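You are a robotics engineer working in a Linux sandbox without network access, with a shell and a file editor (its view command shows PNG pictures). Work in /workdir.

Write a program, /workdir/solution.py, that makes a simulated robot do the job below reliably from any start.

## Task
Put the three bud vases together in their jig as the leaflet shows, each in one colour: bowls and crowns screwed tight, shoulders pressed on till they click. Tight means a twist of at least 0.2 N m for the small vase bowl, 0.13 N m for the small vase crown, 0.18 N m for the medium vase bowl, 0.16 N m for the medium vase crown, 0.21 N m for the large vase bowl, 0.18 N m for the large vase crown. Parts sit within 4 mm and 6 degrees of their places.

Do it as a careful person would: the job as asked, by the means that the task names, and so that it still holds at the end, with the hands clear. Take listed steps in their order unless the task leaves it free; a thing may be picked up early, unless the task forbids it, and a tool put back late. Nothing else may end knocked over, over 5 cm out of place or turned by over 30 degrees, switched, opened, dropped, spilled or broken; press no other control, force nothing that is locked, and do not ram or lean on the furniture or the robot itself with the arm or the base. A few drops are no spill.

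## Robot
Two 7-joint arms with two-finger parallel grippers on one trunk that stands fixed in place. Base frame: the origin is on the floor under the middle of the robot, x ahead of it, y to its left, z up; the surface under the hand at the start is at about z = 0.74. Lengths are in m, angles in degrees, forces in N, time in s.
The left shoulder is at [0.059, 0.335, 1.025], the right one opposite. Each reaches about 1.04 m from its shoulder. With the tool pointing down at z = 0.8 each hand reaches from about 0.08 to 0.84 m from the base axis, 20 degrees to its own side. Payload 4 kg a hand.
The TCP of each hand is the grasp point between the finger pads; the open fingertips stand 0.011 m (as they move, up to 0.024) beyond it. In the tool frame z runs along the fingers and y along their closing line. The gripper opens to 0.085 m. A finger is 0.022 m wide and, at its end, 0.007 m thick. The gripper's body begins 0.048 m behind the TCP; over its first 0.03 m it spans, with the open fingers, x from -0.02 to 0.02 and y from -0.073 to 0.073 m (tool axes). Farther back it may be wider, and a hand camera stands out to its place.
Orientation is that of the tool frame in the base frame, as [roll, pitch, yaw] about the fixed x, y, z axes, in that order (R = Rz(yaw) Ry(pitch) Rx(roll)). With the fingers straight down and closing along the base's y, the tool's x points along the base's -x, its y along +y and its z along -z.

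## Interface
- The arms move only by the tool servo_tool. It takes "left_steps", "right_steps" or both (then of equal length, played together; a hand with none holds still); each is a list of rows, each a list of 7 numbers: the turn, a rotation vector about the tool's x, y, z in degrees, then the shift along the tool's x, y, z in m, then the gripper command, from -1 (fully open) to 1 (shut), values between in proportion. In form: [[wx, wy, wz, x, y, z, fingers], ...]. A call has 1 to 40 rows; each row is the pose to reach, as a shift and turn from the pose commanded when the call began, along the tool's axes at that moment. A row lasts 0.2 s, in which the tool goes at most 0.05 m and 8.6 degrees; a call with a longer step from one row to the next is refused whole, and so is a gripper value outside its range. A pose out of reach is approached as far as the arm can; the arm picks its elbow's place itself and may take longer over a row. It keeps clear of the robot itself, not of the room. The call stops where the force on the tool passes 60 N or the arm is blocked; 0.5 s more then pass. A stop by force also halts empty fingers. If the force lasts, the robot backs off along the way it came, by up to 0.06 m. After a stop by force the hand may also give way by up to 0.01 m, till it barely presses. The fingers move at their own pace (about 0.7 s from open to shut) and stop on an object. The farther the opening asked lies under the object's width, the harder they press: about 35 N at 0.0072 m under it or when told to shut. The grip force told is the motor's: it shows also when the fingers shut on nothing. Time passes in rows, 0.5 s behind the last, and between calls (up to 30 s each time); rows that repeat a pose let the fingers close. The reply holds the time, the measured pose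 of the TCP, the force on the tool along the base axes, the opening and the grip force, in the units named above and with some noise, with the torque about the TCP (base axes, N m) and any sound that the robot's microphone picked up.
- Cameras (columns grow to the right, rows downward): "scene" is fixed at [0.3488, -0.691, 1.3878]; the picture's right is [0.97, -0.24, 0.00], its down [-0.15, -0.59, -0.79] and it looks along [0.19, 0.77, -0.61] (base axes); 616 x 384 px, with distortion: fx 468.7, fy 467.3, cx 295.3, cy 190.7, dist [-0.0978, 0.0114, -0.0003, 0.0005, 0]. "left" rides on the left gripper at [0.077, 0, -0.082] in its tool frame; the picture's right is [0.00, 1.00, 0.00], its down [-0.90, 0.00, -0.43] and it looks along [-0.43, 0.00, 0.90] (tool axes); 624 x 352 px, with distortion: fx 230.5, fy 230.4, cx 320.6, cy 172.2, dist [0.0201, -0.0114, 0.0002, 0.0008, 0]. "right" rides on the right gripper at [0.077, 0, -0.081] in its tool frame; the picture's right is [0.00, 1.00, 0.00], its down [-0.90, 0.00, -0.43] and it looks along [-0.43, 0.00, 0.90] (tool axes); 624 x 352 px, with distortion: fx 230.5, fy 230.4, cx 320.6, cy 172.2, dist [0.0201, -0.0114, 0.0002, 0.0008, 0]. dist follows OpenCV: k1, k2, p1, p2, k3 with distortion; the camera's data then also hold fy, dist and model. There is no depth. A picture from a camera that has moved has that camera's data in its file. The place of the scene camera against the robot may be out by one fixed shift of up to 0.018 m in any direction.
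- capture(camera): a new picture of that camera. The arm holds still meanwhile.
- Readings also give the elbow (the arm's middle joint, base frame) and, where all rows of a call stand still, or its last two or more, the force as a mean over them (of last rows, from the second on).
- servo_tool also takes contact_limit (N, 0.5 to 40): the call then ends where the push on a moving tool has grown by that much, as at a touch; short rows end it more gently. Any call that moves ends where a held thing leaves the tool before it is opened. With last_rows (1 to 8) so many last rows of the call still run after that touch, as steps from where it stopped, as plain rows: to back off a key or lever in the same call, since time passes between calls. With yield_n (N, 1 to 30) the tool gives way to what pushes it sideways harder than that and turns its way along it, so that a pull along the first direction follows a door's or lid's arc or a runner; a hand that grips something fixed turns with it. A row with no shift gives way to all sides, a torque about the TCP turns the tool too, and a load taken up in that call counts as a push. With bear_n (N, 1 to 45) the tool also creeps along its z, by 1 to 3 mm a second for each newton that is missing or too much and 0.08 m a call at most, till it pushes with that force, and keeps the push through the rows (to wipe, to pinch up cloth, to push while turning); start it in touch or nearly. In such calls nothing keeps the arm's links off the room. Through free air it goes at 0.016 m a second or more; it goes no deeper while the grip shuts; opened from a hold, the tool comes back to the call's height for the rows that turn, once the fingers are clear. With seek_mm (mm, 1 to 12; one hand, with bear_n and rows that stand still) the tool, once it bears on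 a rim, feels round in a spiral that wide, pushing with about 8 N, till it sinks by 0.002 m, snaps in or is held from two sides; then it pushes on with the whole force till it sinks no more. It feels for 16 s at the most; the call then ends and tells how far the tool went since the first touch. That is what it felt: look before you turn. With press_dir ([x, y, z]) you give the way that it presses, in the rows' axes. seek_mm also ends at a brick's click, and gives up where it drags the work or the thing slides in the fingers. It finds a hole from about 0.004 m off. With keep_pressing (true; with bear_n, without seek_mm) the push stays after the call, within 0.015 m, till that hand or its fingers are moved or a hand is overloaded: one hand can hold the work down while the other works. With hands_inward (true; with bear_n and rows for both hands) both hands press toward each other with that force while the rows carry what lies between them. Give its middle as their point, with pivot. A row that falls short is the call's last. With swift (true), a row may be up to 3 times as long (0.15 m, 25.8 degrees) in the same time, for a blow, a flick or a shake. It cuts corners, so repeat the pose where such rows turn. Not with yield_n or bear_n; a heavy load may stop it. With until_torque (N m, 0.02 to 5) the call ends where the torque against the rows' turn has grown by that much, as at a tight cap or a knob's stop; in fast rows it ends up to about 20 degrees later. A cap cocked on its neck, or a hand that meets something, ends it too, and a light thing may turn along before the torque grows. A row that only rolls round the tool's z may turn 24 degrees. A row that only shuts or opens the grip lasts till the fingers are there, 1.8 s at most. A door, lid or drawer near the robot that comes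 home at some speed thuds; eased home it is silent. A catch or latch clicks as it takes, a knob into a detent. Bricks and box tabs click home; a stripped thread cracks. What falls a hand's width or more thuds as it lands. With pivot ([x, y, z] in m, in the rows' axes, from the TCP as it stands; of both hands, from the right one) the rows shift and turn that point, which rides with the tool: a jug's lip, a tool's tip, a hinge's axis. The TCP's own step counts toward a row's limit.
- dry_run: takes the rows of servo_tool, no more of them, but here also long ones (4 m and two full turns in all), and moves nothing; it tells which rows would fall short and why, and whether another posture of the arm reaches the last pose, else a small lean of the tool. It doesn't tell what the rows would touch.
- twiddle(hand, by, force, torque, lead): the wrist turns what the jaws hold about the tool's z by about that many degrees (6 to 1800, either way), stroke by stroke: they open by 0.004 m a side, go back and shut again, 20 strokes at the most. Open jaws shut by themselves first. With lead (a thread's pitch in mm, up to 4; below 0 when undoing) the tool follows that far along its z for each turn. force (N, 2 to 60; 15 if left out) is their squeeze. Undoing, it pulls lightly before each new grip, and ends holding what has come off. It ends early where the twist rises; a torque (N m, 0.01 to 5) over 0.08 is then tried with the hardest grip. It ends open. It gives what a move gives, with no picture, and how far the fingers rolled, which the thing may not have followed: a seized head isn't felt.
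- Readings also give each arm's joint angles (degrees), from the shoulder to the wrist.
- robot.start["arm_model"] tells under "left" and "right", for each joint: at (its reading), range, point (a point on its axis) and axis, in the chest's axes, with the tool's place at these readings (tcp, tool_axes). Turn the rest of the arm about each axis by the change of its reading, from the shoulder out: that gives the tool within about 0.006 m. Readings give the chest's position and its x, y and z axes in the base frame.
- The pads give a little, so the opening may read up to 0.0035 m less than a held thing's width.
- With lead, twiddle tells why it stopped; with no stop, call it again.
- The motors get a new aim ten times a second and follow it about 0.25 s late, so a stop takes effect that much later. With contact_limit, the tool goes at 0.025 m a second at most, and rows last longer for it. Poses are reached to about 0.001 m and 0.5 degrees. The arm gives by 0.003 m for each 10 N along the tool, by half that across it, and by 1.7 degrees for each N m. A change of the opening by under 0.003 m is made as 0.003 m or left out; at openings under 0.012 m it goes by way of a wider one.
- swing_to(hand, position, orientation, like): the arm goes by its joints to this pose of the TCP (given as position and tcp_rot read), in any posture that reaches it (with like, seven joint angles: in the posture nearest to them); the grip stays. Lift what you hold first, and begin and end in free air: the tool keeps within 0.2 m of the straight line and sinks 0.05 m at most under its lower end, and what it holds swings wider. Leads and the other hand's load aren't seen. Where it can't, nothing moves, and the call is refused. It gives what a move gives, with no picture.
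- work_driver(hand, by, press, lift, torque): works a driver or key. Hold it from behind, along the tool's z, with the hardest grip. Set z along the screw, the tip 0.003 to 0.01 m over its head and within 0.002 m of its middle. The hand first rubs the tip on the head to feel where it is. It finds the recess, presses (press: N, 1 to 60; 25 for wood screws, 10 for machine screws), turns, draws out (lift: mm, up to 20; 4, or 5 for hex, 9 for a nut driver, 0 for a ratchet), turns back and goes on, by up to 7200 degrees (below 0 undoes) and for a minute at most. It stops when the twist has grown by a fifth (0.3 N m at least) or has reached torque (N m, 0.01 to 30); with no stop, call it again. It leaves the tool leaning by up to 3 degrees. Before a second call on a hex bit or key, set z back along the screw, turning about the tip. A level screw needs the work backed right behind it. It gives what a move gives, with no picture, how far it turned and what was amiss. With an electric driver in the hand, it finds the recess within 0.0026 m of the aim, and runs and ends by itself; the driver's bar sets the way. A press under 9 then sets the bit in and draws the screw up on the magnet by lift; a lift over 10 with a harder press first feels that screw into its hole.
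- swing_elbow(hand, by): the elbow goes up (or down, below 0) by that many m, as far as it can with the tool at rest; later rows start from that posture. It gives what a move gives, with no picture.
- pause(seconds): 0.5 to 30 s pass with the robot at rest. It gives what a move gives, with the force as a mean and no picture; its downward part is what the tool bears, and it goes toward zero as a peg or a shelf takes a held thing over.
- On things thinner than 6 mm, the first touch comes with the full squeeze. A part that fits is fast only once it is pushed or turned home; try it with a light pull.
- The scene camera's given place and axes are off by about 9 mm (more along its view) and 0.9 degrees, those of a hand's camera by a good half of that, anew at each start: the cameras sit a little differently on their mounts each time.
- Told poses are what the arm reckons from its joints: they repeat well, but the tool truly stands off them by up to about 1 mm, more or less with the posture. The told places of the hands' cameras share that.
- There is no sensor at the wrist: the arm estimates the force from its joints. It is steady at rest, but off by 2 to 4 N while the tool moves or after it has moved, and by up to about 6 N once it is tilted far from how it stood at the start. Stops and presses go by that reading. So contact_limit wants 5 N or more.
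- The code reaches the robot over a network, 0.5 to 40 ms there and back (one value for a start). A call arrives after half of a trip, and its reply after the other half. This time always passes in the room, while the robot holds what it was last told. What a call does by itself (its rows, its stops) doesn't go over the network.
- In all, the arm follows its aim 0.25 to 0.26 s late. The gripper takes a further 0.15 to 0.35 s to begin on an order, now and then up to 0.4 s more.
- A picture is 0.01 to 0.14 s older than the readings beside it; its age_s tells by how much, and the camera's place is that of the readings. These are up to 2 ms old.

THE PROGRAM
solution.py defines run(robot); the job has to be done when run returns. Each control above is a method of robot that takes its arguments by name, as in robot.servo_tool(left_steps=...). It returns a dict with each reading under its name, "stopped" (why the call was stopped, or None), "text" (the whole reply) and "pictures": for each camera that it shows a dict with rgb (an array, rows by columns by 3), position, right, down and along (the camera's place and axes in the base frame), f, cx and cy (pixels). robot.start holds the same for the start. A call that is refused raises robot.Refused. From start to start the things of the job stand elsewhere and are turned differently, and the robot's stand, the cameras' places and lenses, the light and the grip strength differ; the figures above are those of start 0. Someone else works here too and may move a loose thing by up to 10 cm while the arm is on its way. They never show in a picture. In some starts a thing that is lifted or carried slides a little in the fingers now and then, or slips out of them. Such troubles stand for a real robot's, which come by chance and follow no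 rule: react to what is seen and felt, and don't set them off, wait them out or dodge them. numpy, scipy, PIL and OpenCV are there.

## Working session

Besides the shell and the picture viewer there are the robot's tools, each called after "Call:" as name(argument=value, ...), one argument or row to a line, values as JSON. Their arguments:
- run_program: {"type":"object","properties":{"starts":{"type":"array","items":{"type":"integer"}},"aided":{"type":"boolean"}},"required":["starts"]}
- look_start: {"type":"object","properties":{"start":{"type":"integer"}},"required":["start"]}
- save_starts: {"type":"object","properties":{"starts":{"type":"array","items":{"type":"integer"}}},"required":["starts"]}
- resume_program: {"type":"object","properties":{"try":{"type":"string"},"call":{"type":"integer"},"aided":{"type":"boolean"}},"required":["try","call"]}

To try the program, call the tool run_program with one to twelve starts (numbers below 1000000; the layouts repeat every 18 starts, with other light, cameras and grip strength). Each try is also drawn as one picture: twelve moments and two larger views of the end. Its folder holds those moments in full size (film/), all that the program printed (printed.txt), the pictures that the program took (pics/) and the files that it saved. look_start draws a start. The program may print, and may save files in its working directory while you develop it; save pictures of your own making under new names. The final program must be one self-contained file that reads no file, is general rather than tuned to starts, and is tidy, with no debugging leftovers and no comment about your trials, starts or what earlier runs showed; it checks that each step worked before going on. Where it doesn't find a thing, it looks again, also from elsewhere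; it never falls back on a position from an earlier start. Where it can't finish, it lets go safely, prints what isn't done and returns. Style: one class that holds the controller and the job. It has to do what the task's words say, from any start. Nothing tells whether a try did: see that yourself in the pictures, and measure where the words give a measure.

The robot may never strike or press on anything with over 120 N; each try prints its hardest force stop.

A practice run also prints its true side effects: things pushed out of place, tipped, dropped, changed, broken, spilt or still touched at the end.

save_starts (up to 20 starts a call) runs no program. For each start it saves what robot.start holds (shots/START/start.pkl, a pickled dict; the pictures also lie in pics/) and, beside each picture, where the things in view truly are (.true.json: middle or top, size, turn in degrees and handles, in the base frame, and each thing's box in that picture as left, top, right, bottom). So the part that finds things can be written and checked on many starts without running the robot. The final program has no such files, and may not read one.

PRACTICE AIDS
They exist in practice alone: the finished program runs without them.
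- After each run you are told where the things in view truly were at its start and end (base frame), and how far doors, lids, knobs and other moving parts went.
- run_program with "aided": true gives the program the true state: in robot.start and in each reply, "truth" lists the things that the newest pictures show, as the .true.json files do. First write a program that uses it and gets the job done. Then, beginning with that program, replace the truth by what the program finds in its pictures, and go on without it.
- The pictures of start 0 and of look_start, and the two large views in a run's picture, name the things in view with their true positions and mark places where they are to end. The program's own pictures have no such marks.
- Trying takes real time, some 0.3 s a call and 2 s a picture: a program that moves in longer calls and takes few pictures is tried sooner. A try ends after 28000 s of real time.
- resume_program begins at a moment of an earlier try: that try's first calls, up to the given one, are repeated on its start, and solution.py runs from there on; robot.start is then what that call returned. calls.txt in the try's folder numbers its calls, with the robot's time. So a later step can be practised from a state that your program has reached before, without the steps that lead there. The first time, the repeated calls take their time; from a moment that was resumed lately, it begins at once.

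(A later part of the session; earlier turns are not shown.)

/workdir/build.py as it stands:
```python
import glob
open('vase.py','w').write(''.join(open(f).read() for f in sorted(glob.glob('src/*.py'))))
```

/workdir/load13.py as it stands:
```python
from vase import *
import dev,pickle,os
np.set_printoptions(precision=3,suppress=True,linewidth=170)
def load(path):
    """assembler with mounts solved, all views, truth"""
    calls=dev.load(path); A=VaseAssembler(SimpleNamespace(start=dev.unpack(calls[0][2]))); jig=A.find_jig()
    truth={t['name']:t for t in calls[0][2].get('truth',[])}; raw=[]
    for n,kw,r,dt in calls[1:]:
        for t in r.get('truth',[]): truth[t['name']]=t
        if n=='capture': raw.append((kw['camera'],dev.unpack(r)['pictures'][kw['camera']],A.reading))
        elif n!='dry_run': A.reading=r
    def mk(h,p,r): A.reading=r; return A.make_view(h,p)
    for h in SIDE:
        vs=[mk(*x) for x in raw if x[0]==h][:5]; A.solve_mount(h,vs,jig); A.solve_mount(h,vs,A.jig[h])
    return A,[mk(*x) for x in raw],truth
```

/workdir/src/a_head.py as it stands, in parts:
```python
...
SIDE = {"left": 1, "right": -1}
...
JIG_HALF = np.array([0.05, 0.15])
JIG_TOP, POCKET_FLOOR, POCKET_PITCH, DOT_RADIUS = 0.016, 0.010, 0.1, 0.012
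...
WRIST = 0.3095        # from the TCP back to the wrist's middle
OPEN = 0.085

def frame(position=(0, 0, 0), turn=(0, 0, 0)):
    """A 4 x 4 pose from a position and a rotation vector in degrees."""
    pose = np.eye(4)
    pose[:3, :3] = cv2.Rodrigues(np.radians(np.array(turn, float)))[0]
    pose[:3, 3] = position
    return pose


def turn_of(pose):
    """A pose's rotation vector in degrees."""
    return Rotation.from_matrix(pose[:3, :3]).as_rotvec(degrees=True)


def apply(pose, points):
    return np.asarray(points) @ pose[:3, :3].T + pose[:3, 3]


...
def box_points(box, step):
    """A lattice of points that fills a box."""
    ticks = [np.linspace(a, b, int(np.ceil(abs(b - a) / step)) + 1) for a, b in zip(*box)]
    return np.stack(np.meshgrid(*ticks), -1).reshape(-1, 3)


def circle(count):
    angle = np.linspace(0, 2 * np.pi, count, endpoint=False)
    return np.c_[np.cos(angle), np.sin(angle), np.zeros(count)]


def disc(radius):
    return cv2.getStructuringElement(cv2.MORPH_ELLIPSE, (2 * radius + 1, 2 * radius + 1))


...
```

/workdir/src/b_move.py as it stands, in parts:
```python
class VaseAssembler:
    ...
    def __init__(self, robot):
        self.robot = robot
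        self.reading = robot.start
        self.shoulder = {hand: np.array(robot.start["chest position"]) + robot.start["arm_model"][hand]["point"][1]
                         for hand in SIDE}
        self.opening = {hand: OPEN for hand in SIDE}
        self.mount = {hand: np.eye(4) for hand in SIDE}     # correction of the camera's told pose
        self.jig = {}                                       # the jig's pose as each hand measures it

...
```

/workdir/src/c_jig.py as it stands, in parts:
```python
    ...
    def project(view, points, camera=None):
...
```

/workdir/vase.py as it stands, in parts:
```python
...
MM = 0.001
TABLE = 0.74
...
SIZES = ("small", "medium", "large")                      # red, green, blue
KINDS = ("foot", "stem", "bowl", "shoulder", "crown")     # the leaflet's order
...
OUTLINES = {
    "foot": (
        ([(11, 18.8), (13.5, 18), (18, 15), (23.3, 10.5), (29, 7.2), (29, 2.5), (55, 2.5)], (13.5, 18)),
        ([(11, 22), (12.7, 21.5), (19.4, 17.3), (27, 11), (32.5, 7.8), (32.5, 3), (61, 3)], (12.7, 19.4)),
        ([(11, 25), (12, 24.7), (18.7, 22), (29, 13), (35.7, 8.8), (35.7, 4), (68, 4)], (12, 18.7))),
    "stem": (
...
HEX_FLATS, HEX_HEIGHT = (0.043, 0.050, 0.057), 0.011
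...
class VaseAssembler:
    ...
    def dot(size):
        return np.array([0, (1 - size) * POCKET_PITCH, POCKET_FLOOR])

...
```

View /workdir/v/c.png

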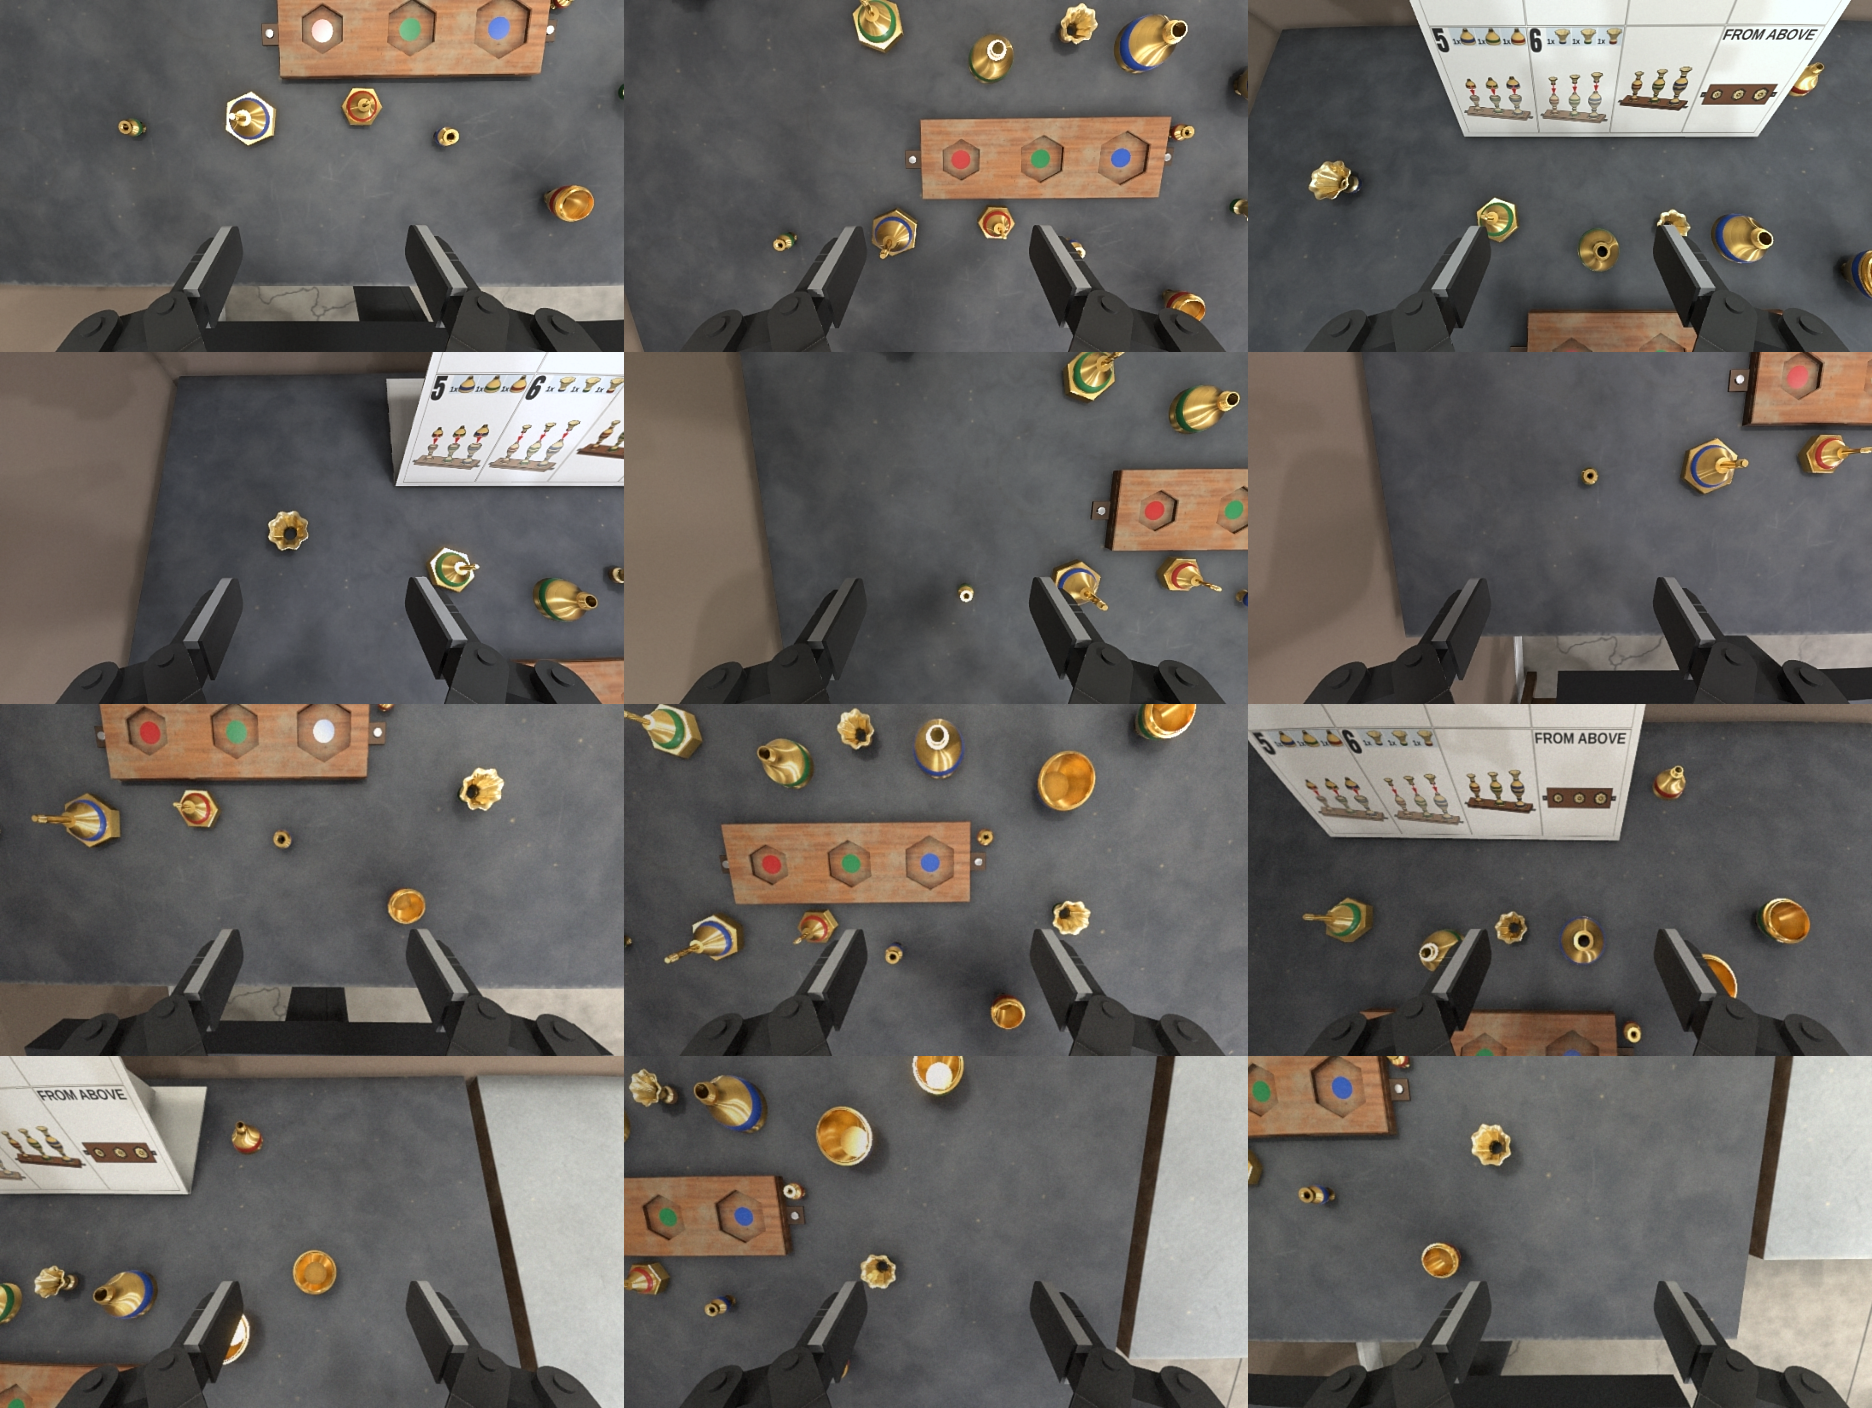

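```bash
cd /workdir; cat > src/d_see.py <<'E'

    # ------------------------------------------------------------------ seeing parts

    @staticmethod
    def make_part(kind, size):
        """A part as a pile of rings about its z axis, from its underside up."""
        outline, band = OUTLINES[kind][size]
        outline = np.array([outline[0], *outline, outline[-1]]) * MM
        rings = [circle(36) * radius + [0, 0, height] for height, radius in outline]
        if kind == "foot":
            hexagon = circle(36) * HEX_FLATS[size] / 2 / np.cos(np.radians((np.arange(36)[:, None] * 10 + 30) % 60 - 30))
            rings = [hexagon, hexagon + [0, 0, HEX_HEIGHT]] + rings
        rings = np.array(rings)
        levels = (rings[1:, 0, 2] + rings[:-1, 0, 2]) / 2
        skin = np.concatenate([np.linspace(a, b, 2 + int(np.linalg.norm(b - a, axis=1).max() / 0.003))[:, ::2]
                               for a, b in zip(rings, rings[1:])]).reshape(-1, 3)
        return SimpleNamespace(kind=kind, size=size, name=f"{SIZES[size]} vase {kind}", rings=rings, levels=levels,
                               banded=(levels > band[0] * MM) & (levels < band[1] * MM), skin=skin,
                               height=rings[-1, 0, 2], radius=np.linalg.norm(skin[:, :2], axis=1).max(),
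                               pose=None, fitted=False)

    def draw(self, view, placed, box, fine=4):
        """How parts, given as (part, pose), would look within a box of pixels: body and band, from 0 to 1."""
        left, top, right, bottom = box
        canvas = np.zeros(((bottom - top) * fine, (right - left) * fine, 2), np.uint8)
        slices = []
        for part, pose in placed:
            pixels = (self.project(view, apply(pose, part.rings)) - [left - 0.5, top - 0.5]) * fine - 0.5
            pixels = np.int32(np.clip(pixels, -1e4, 1e4) * 8)
            eye = apply(np.linalg.inv(pose), view.camera[:3, 3])[2]
            slices += [(abs(level - eye), pixels[i:i + 2].reshape(-1, 2), 255 * int(part.banded[i]))
                       for i, level in enumerate(part.levels)]
        for _, points, band in sorted(slices, key=lambda entry: -entry[0]):
            cv2.fillConvexPoly(canvas, cv2.convexHull(points), (255, band), shift=3)
        return np.float32(cv2.resize(canvas, (right - left, bottom - top), interpolation=cv2.INTER_AREA)) / 255
E
python3 build.py; cat >> load13.py <<'E'
def true_parts(A,truth):
    out=[]
    for k in KINDS:
        for s in range(3):
            p=A.make_part(k,s); t=truth.get(p.name)
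            if t: p.pose=frame([*t['centre'][:2],TABLE],[0,0,t['yaw']]); out.append(p)
    return out
RUNS=[f'runs/013_start{k}' for k in (1,12,17,3,5)]
E
cat > t_col.py <<'E'
from load13 import *
cls={k:[] for k in ('brass','r','g','b','wood','table')}
for run in RUNS:
    A,views,truth=load(run); P=true_parts(A,truth); box=(0,0,624,352)
    for v in views:
        allm=np.zeros((352,624),np.float32)
        for p in P:
            if (p.pose[:3,3]-v.camera[:3,3])@v.camera[:3,2]<0.05: continue
            d=A.draw(v,[(p,p.pose)],box,1); allm=np.maximum(allm,d[...,0])
            m=(cv2.erode(d[...,0]-d[...,1],disc(2))>.5)&(v.free>0); cls['brass'].append(v.rgb[m]/v.grey)
            m=(cv2.erode(d[...,1],disc(1))>.5)&(v.free>0); cls['rgb'[p.size]].append(v.rgb[m]/v.grey)
        J=A.jig[v.hand]
        def poly(hx,hy,z):
            m=np.zeros((352,624),np.uint8); g=box_points([[-hx,-hy,z],[hx,hy,z]],0.01); px=A.project(v,apply(J,g)); ok=((apply(J,g)-v.camera[:3,3])@v.camera[:3,2]>0.08)&(abs(px-[312,176])<[330,200]).all(1)
            if ok.sum()>3: cv2.fillConvexPoly(m,cv2.convexHull(np.int32(px[ok])),1)
            return m>0
        clear=(cv2.dilate(allm,disc(5))<.1)&(v.free>0)
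        dots=np.zeros((352,624),np.uint8)
        for s in range(3): cv2.fillConvexPoly(dots,np.int32(A.project(v,apply(J,A.dot(s)+circle(20)*.015))),1)
        cls['wood'].append(v.rgb[poly(.046,.146,.016)&clear&(dots==0)]/v.grey)
        cls['table'].append((v.rgb[poly(.22,.55,0)&~poly(.07,.19,.008)&clear]/v.grey)[::10])
ims=[]
for k,a in cls.items():
    a=np.concatenate(a); r,g,b=a.T; s=a.sum(1)+1e-3
    print(k,len(a),'lum',np.percentile(s/3,[1,10,50,90,99]),'sat',np.percentile(np.ptp(a,axis=1)/(a.max(1)+.01),[1,10,50,90,99]),'hue',np.percentile((g-b)/(r-b+1e-3),[1,10,50,90,99]))
    H=np.histogram2d((r+g-2*b)/s,(r-g)/s,bins=300,range=[[-1,1.2],[-.6,.8]])[0]
    im=cv2.applyColorMap(np.uint8(255*np.log1p(H)/np.log1p(H.max()))[::-1],cv2.COLORMAP_JET); cv2.putText(im,k,(5,20),0,.7,(255,255,255),2)
    cv2.line(im,(int(.6/1.4*300),0),(int(.6/1.4*300),300),(255,255,255)); cv2.line(im,(0,int(1.2/2.2*300)),(300,int(1.2/2.2*300)),(255,255,255)); ims.append(cv2.resize(im,(450,450)))
cv2.imwrite('v/h.png',np.vstack([np.hstack(ims[:3]),np.hstack(ims[3:])]))
E
rm -f v/*.png; time python3 t_col.py
```

```text
brass 620225 lum [0.31  0.761 1.444 2.206 2.831] sat [0.042 0.243 0.561 0.75  0.94 ] hue [0.213 0.554 0.647 0.833 1.564]
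r 16605 lum [0.334 0.48  0.821 1.45  2.275] sat [0.04  0.381 0.704 0.806 0.868] hue [0.037 0.084 0.241 0.551 0.866]
g 28918 lum [0.307 0.458 0.704 1.183 1.906] sat [0.074 0.348 0.477 0.572 0.642] hue [-76.487  -9.154   0.965   7.081  98.722]
b 36575 lum [0.385 0.572 0.878 1.376 1.999] sat [0.052 0.15  0.502 0.689 0.726] hue [-2.309  0.434  0.765  1.027  3.461]
wood 1889081 lum [0.672 1.122 1.449 1.723 2.213] sat [0.317 0.373 0.457 0.538 0.62 ] hue [0.363 0.396 0.438 0.501 0.567]
table 855783 lum [0.685 0.84  1.017 1.208 1.441] sat [0.    0.007 0.02  0.049 0.101] hue [-20.513  -0.828   0.542   2.007  21.469]
real	0m8.997s
user	0m8.912s
sys	0m0.253s
```

View /workdir/v/h.png

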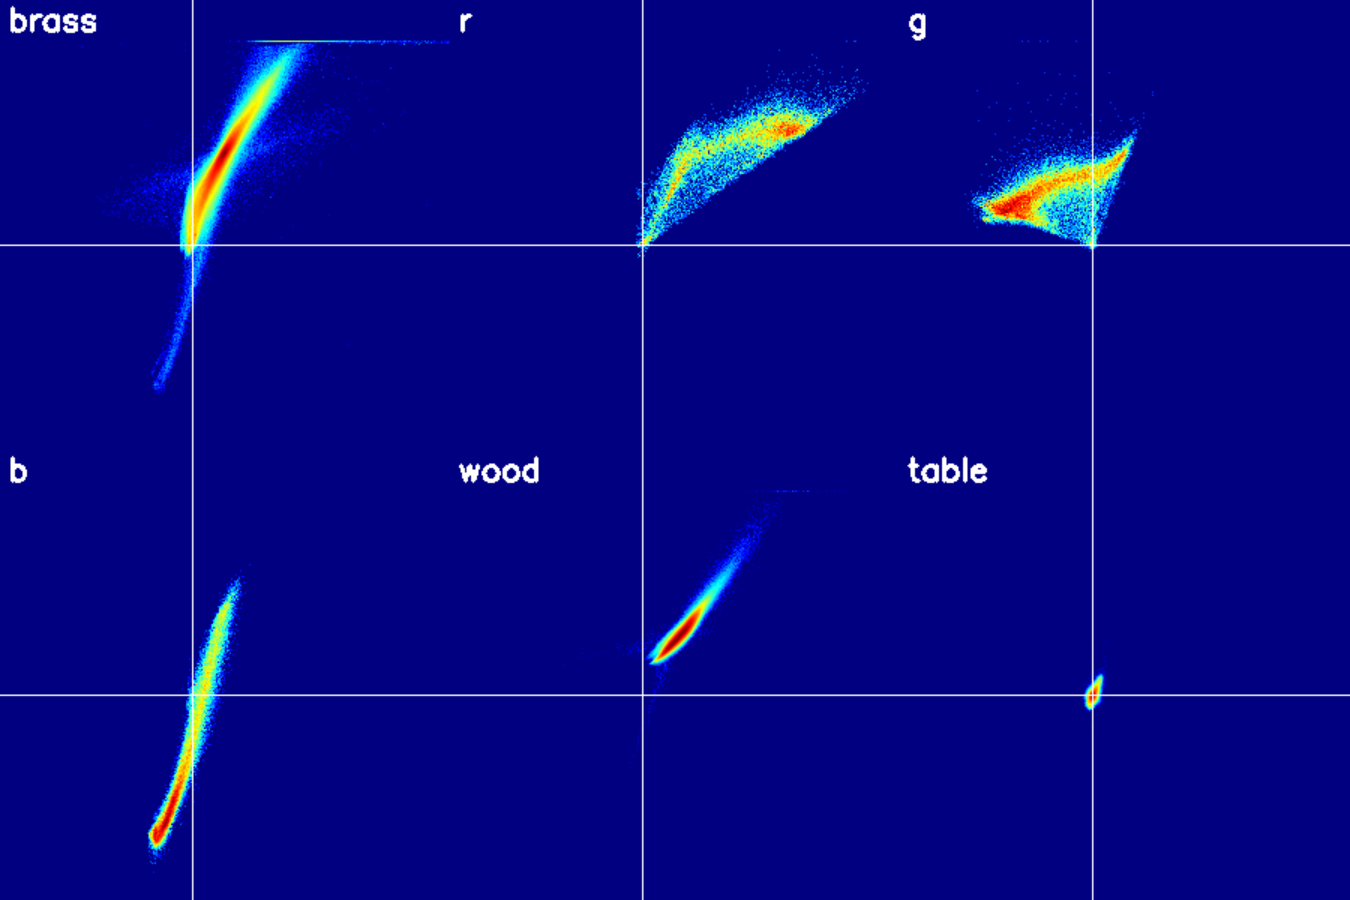

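```bash
cd /workdir; cat >> src/d_see.py <<'E'

    def segment(self, view):
        """Mark how much of each pixel shows a part, and how much a red, green or blue band."""
        r, g, b = np.moveaxis(cv2.GaussianBlur(view.rgb, (0, 0), 0.6) / view.grey, 2, 0)
        light = (r + g + b) / 3
        pale = (light > 1.55) & (np.ptp([r, g, b], axis=0) < 0.2 * light)
        paper = cv2.morphologyEx(np.uint8(pale), cv2.MORPH_CLOSE, disc(2))
        paper = cv2.morphologyEx(paper, cv2.MORPH_OPEN, disc(3))
        patches, count, stats, _ = cv2.connectedComponentsWithStats(paper)[1:2][0], *cv2.connectedComponentsWithStats(paper)[:1], *cv2.connectedComponentsWithStats(paper)[2:]
        sheet = np.zeros_like(paper)
        for label in np.flatnonzero(stats[1:, cv2.CC_STAT_AREA] > 5000) + 1:
            cv2.fillConvexPoly(sheet, cv2.convexHull(cv2.findNonZero(np.uint8(patches == label))), 1)
        view.sheet = cv2.dilate(sheet, disc(2))

        def share(strength, floor, cap):
            strength = np.clip(strength, 0, cap)
            return strength / np.maximum(cv2.dilate(strength, disc(2)), floor)

        bands = [(r - g) - 2.2 * (g - b), 2.5 * (g - r) - 0.1 * light + 2.5 * np.minimum(g - b, 0), b - r - 0.1 * light]
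        brass = 3.2 * ((g - b) - 1.05 * (r - g)) - 0.08 * light
        colour = np.max([brass, *bands], axis=0)
        near = cv2.dilate(np.uint8(colour > 0.3), disc(4))
        body = share(np.maximum(colour, 0.7 * (light - 1.5) * near * (b > 0.75 * r)), FLOOR, CAP)
        solid = cv2.morphologyEx(np.uint8(body > 0.5), cv2.MORPH_CLOSE, disc(2))
        solid = np.uint8(ndimage.binary_fill_holes(solid))
        view.body = np.maximum(body * cv2.dilate(solid, disc(1)), cv2.erode(solid, disc(1)))
        view.bands = np.dstack([share(band, 0.2, 1) * view.body for band in bands])
        view.table = (np.ptp([r, g, b], axis=0) < 0.16 * light) & (light > 0.45) & (light < 1.55)
E
sed -i 's/^OPEN = 0.085/OPEN = 0.085\nFLOOR, CAP = 0.22, 0.8/' src/a_head.py
python3 build.py; cat > t_seg.py <<'E'
from load13 import *
import sys
A,views,truth=load(sys.argv[1]); ims=[]
for i in map(int,sys.argv[2:]):
    v=views[i]; A.segment(v)
    m=np.dstack([v.body]*3)*0.6; m=m*(1-v.bands.max(2,keepdims=True))+v.bands; m[v.sheet>0]*=.4; m[v.sheet>0]+=(.2,0,.2); m[v.free==0]*=.5; m[v.free==0]+=(0,.15,.15); m[v.table&(v.body<.1)&(v.free>0)]+=.12
    ims.append(np.hstack([np.clip(v.rgb,0,255),np.clip(m*255,0,255)]))
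cv2.imwrite('v/c.png',cv2.resize(np.uint8(np.vstack(ims))[...,::-1],None,fx=1.5,fy=1.5))
E
rm -f v/*.png; python3 t_seg.py runs/013_start5 1 7 19
```

```text
(no output)
```

View /workdir/v/c.png

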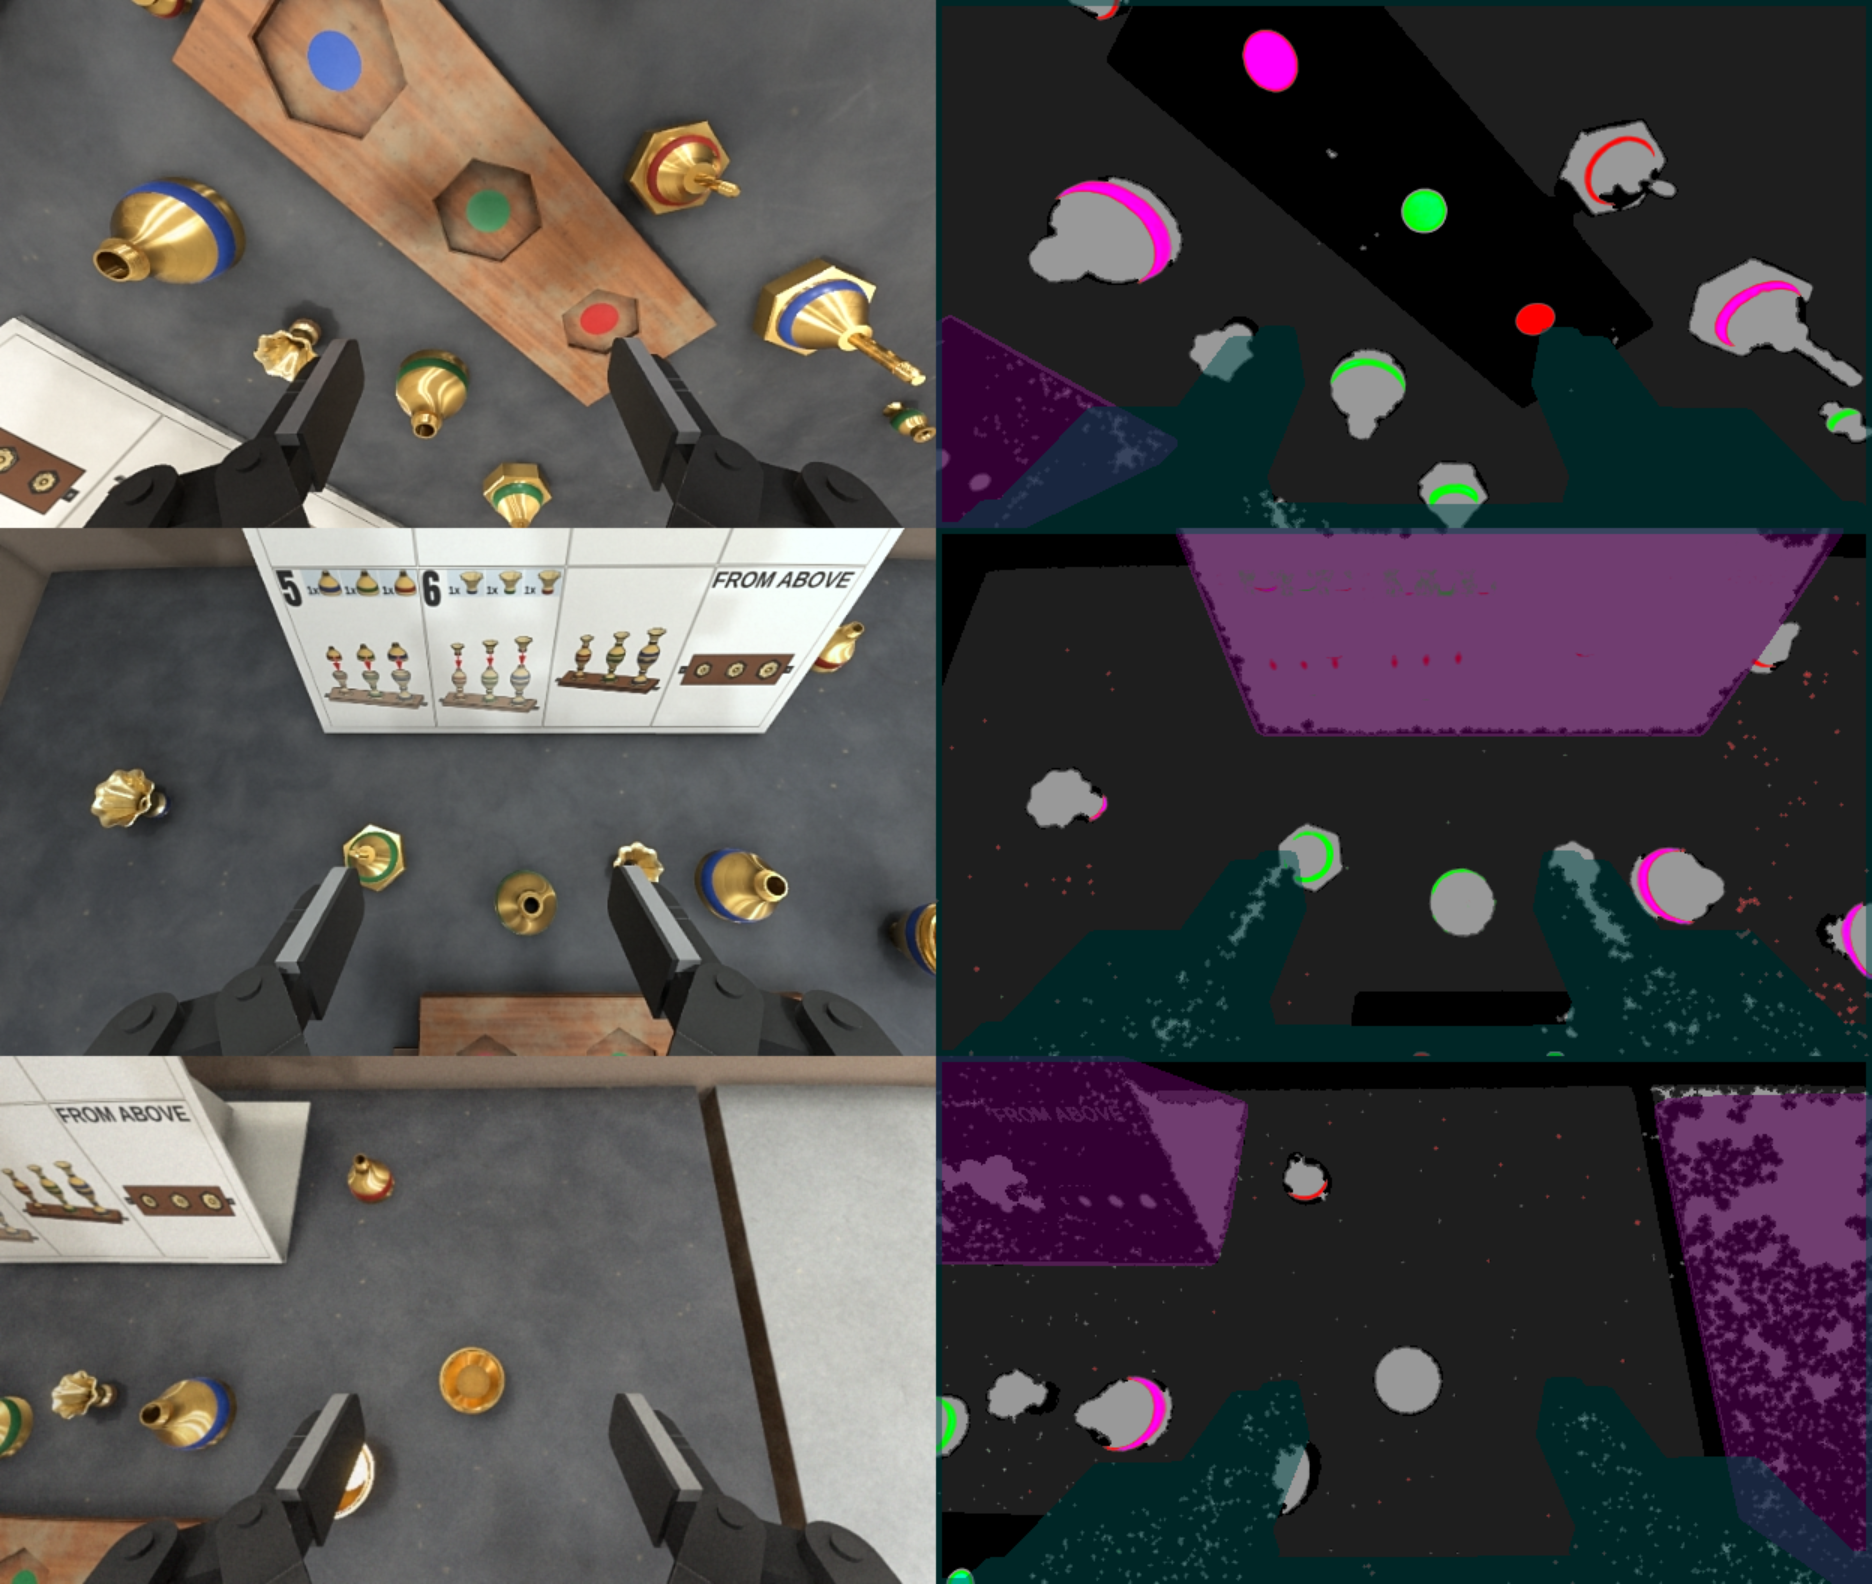

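```bash
cd /workdir; python3 - <<'E'
s=open('src/d_see.py').read()
s=s[:s.index('    def segment')]
s+='''    def cover(self, view, points, grow=0):
        """The pixels within the outline of a convex thing."""
        mask = np.zeros(view.rgb.shape[:2], np.uint8)
        points = points[(points - view.camera[:3, 3]) @ view.camera[:3, 2] > 0.02]
        if len(points):
            cv2.fillConvexPoly(mask, cv2.convexHull(np.int32(self.project(view, points).round())), 1)
        return cv2.dilate(mask, disc(grow)) > 0

    def segment(self, view):
        """Mark how much of each pixel shows a part, how much a red, green or blue band, and what is bare table."""
        r, g, b = np.moveaxis(cv2.GaussianBlur(view.rgb, (0, 0), 0.8) / view.grey, 2, 0)
        light, chroma = (r + g + b) / 3, np.ptp([r, g, b], axis=0)
        pale = cv2.morphologyEx(np.uint8((light > 1.55) & (chroma < 0.2 * light)), cv2.MORPH_CLOSE, disc(2))
        _, patches, stats, _ = cv2.connectedComponentsWithStats(cv2.morphologyEx(pale, cv2.MORPH_OPEN, disc(3)))
        paper = np.zeros_like(pale)
        for label in np.flatnonzero(stats[1:, cv2.CC_STAT_AREA] > 4000) + 1:
            cv2.fillConvexPoly(paper, cv2.convexHull(cv2.findNonZero(np.uint8(patches == label))), 1)
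        view.clear = (view.free > 0) & (cv2.dilate(paper, disc(2)) == 0)
        view.table = view.clear & (chroma < 0.16 * light) & (light > 0.45) & (light < 1.55)

        jig = self.jig[view.hand]
        wood = self.cover(view, apply(jig, box_points([[-0.05, -0.175, 0], [0.05, 0.175, JIG_TOP]], 0.02)), 3)
        tabs = wood & ~self.cover(view, apply(jig, box_points([[*-JIG_HALF, 0], [*JIG_HALF, JIG_TOP]], 0.02)), 3)
        yellow = (g - b) - 1.05 * (r - g)
        brass = np.where(wood & ~(tabs & (light > 0.9)), 3.2 * yellow - 0.1 * light,
                         (r - b - 0.1 * light) * ((yellow > 0.02 * light) | (b < 0.58 * r)))
        bands = [r - g - 2.2 * abs(g - b), 2.5 * np.minimum(g - r, 3 * (g - b)) - 0.1 * light, b - r - 0.15 * light]
        colour = np.max([brass, *bands], axis=0)
        glint = 0.7 * (light - 1.5) * (b > 0.75 * r) * cv2.dilate(np.uint8(colour > 0.35), disc(4))

        def share(strength, cap):
            strength = np.clip(strength, 0, cap)
            return strength / np.maximum(cv2.dilate(strength, disc(2)), FLOOR)

        body = share(np.maximum(colour, glint), CAP) * (paper == 0)
        solid = cv2.morphologyEx(np.uint8(body > 0.5), cv2.MORPH_CLOSE, disc(2))
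        solid = cv2.morphologyEx(np.uint8(ndimage.binary_fill_holes(solid)), cv2.MORPH_OPEN, disc(1))
        view.body = np.maximum(body * cv2.dilate(solid, disc(1)), cv2.erode(solid, disc(1)))
        view.bands = np.dstack([share(band, 1) * view.body for band in bands])

    def window(self, view, placed, others):
        """What a view shows about these parts, with a weight that leaves out what hides or crowds them."""
        points = np.concatenate([apply(pose, part.skin[::3]) for part, pose in placed])
        depth = (points - view.camera[:3, 3]) @ view.camera[:3, 2]
        if depth.min() < 0.03:
            return None
        pixels, scale = self.project(view, points), view.lens["f"] / depth.mean()
        margin = int(0.007 * scale) + 2
        low = np.maximum(np.int32(pixels.min(0)) - margin, 0)
        high = np.minimum(np.int32(pixels.max(0)) + margin + 1, view.body.shape[::-1])
        if (high - low).min() < 2 * margin:
            return None
        box, cut = (*low, *high), np.s_[low[1]:high[1], low[0]:high[0]]
        shape = np.uint8(self.draw(view, placed, box, 1)[..., 0])
        weight = view.clear[cut] & (cv2.dilate(shape, disc(margin)) > 0)
        near = [(part, part.pose) for part in others
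                if np.linalg.norm(part.pose[:2, 3] - points[0, :2]) < 0.2
                and (part.pose[:3, 3] - view.camera[:3, 3]) @ view.camera[:3, 2] > 0.05]
        weight &= cv2.dilate(self.draw(view, near, box, 1)[..., 0], disc(3)) == 0
        for size in set(range(3)) - self.filled:
            weight &= ~self.cover(view, apply(self.jig[view.hand], self.dot(size) + circle(12) * 0.014))[cut]
        seen = (weight * shape).sum() / max(cv2.contourArea(cv2.convexHull(np.float32(pixels))), 1)
        if seen < 0.25:
            return None
        return SimpleNamespace(view=view, box=box, scale=scale, seen=seen, weight=np.float32(weight)[..., None],
                               body=view.body[cut], bands=view.bands[cut])

    def fit(self, placed, views, loose, others=(), axes=None, blurs=(2.5, 0.8)):
        """Move parts of one colour, as one piece, until they cover what the views show of them.

        loose tells how far they may shift (mm) along the axes and turn (degrees) about them.  Returns the
        motion and the likeness, which is 1 at best and None where no view shows the parts.
        """
        loose = np.array(loose, float)
        free, size = np.flatnonzero(loose), placed[0][0].size
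        pivot = frame(np.mean([apply(pose, [0, 0, part.height / 2]) for part, pose in placed], axis=0))
        pivot[:3, :3] = np.eye(3) if axes is None else axes[:3, :3]

        def motion(p):
            return pivot @ frame(p[:3] * MM, p[3:]) @ np.linalg.inv(pivot)

        def moved(p):
            return [(part, motion(p) @ pose) for part, pose in placed]

        def misses(p, blur):
            layers = [(self.draw(w.view, moved(p), w.box, 4 if w.scale < 1000 else 2)
                       - np.dstack([w.body, w.bands[..., size]])) * w.weight for w in windows]
            return np.concatenate([cv2.GaussianBlur(layer, (0, 0), max(blur * MM * w.scale, 0.8)).ravel()
                                   for layer, w in zip(layers, windows)])

        p = np.zeros(6)
        for blur in blurs:
            windows = [w for w in (self.window(view, moved(p), others) for view in views) if w]
            if not windows:
                return np.eye(4), None
            for _ in range(7 * bool(len(free))):
                miss = misses(p, blur)
                nudges = np.diag([0.4] * 3 + [1.5] * 3)[free] * blur
                slopes = np.array([(misses(p + nudge, blur) - misses(p - nudge, blur)) / (2 * nudge.sum())
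                                   for nudge in nudges])
                stiff = np.diag(STIFF / loose[free] ** 2)
                step = np.linalg.solve(slopes @ slopes.T + stiff, -slopes @ miss - stiff @ p[free])
                p[free] += step
                if (abs(step) < 0.2 * nudges.sum(1)).all():
                    break
        wrong = area = 0
        for w in windows:
            model = self.draw(w.view, moved(p), w.box, 2)
            bands = model[..., 1:] * (np.arange(3) == size)
            wrong += (abs(np.dstack([model[..., 0] - w.body, bands - w.bands])) * w.weight).sum()
            area += (model[..., :1] * w.weight).sum()
        return motion(p), 1 - wrong / max(area, 1)
'''
open('src/d_see.py','w').write(s)
s=open('src/a_head.py').read().replace("FLOOR, CAP = 0.22, 0.8","FLOOR, CAP, STIFF = 0.22, 0.8, 3.0"); open('src/a_head.py','w').write(s)
s=open('src/b_move.py').read().replace("        self.jig = {} ","        self.filled = set()                                 # the sizes whose pockets hold a foot\n        self.jig = {} "); open('src/b_move.py','w').write(s)
E
sed -i 's/m\[v.sheet>0\]\*=.4; m\[v.sheet>0\]+=(.2,0,.2); m\[v.free==0\]\*=.5; m\[v.free==0\]+=(0,.15,.15)/m[~v.clear]*=.5; m[~v.clear]+=(0,.15,.15)/' t_seg.py
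python3 build.py; cat > t_fit.py <<'E'
from load13 import *
import time,vase,sys
for a in sys.argv[1:]: k,x=a.split('='); setattr(vase,k,float(x))
res={}
t=time.time()
for run in RUNS:
    A,views,truth=load(run); P=true_parts(A,truth)
    for v in views: A.segment(v)
    for p in P:
      for h in SIDE:
        out=[]
        for v in views:
            if v.hand!=h: continue
            o=[q for q in P if q is not p]; w=A.window(v,[(p,p.pose)],o)
            if not w or w.seen<0.7 or w.scale<850: continue
            m,s=A.fit([(p,p.pose)],[v],[10,10,0,0,0,20*(p.kind=='foot')],o)
            out.append([*((m@p.pose)[:2,3]-p.pose[:2,3])*1000,s,turn_of(m)[2]])
        if len(out)>1:
            out=np.array(out); res.setdefault(p.kind,[]).append((out[:,:2]-out[:,:2].mean(0),out,len(out)))
for k,r in res.items():
    d=np.concatenate([a*np.sqrt(n/(n-1)) for a,b,n in r]); o=np.concatenate([b for a,b,n in r])
    print(k,len(d),'scatter',d.std(0),'max',abs(d).max().round(2),'bias',o[:,:2].mean(0),'score',np.percentile(o[:,2],[0,10,50,90]),'yaw',o[:,3].std().round(2))
print(time.time()-t)
E
rm -f v/*.png; python3 t_seg.py runs/013_start5 1 7 19; python3 t_fit.py
```

```text
foot 77 scatter [1.203 1.135] max 4.43 bias [-0.521  0.456] score [0.515 0.807 0.849 0.894] yaw 1.84
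stem 43 scatter [0.728 0.992] max 3.48 bias [-0.577 -0.838] score [0.477 0.659 0.784 0.835] yaw 0.0
bowl 26 scatter [1.277 0.997] max 3.83 bias [-0.726 -0.11 ] score [0.812 0.837 0.902 0.952] yaw 0.0
shoulder 67 scatter [0.996 0.845] max 3.41 bias [-0.242 -0.144] score [0.767 0.802 0.847 0.878] yaw 0.0
crown 53 scatter [0.967 0.548] max 3.09 bias [-0.633 -0.335] score [0.708 0.813 0.873 0.904] yaw 0.0
10.478943824768066
```

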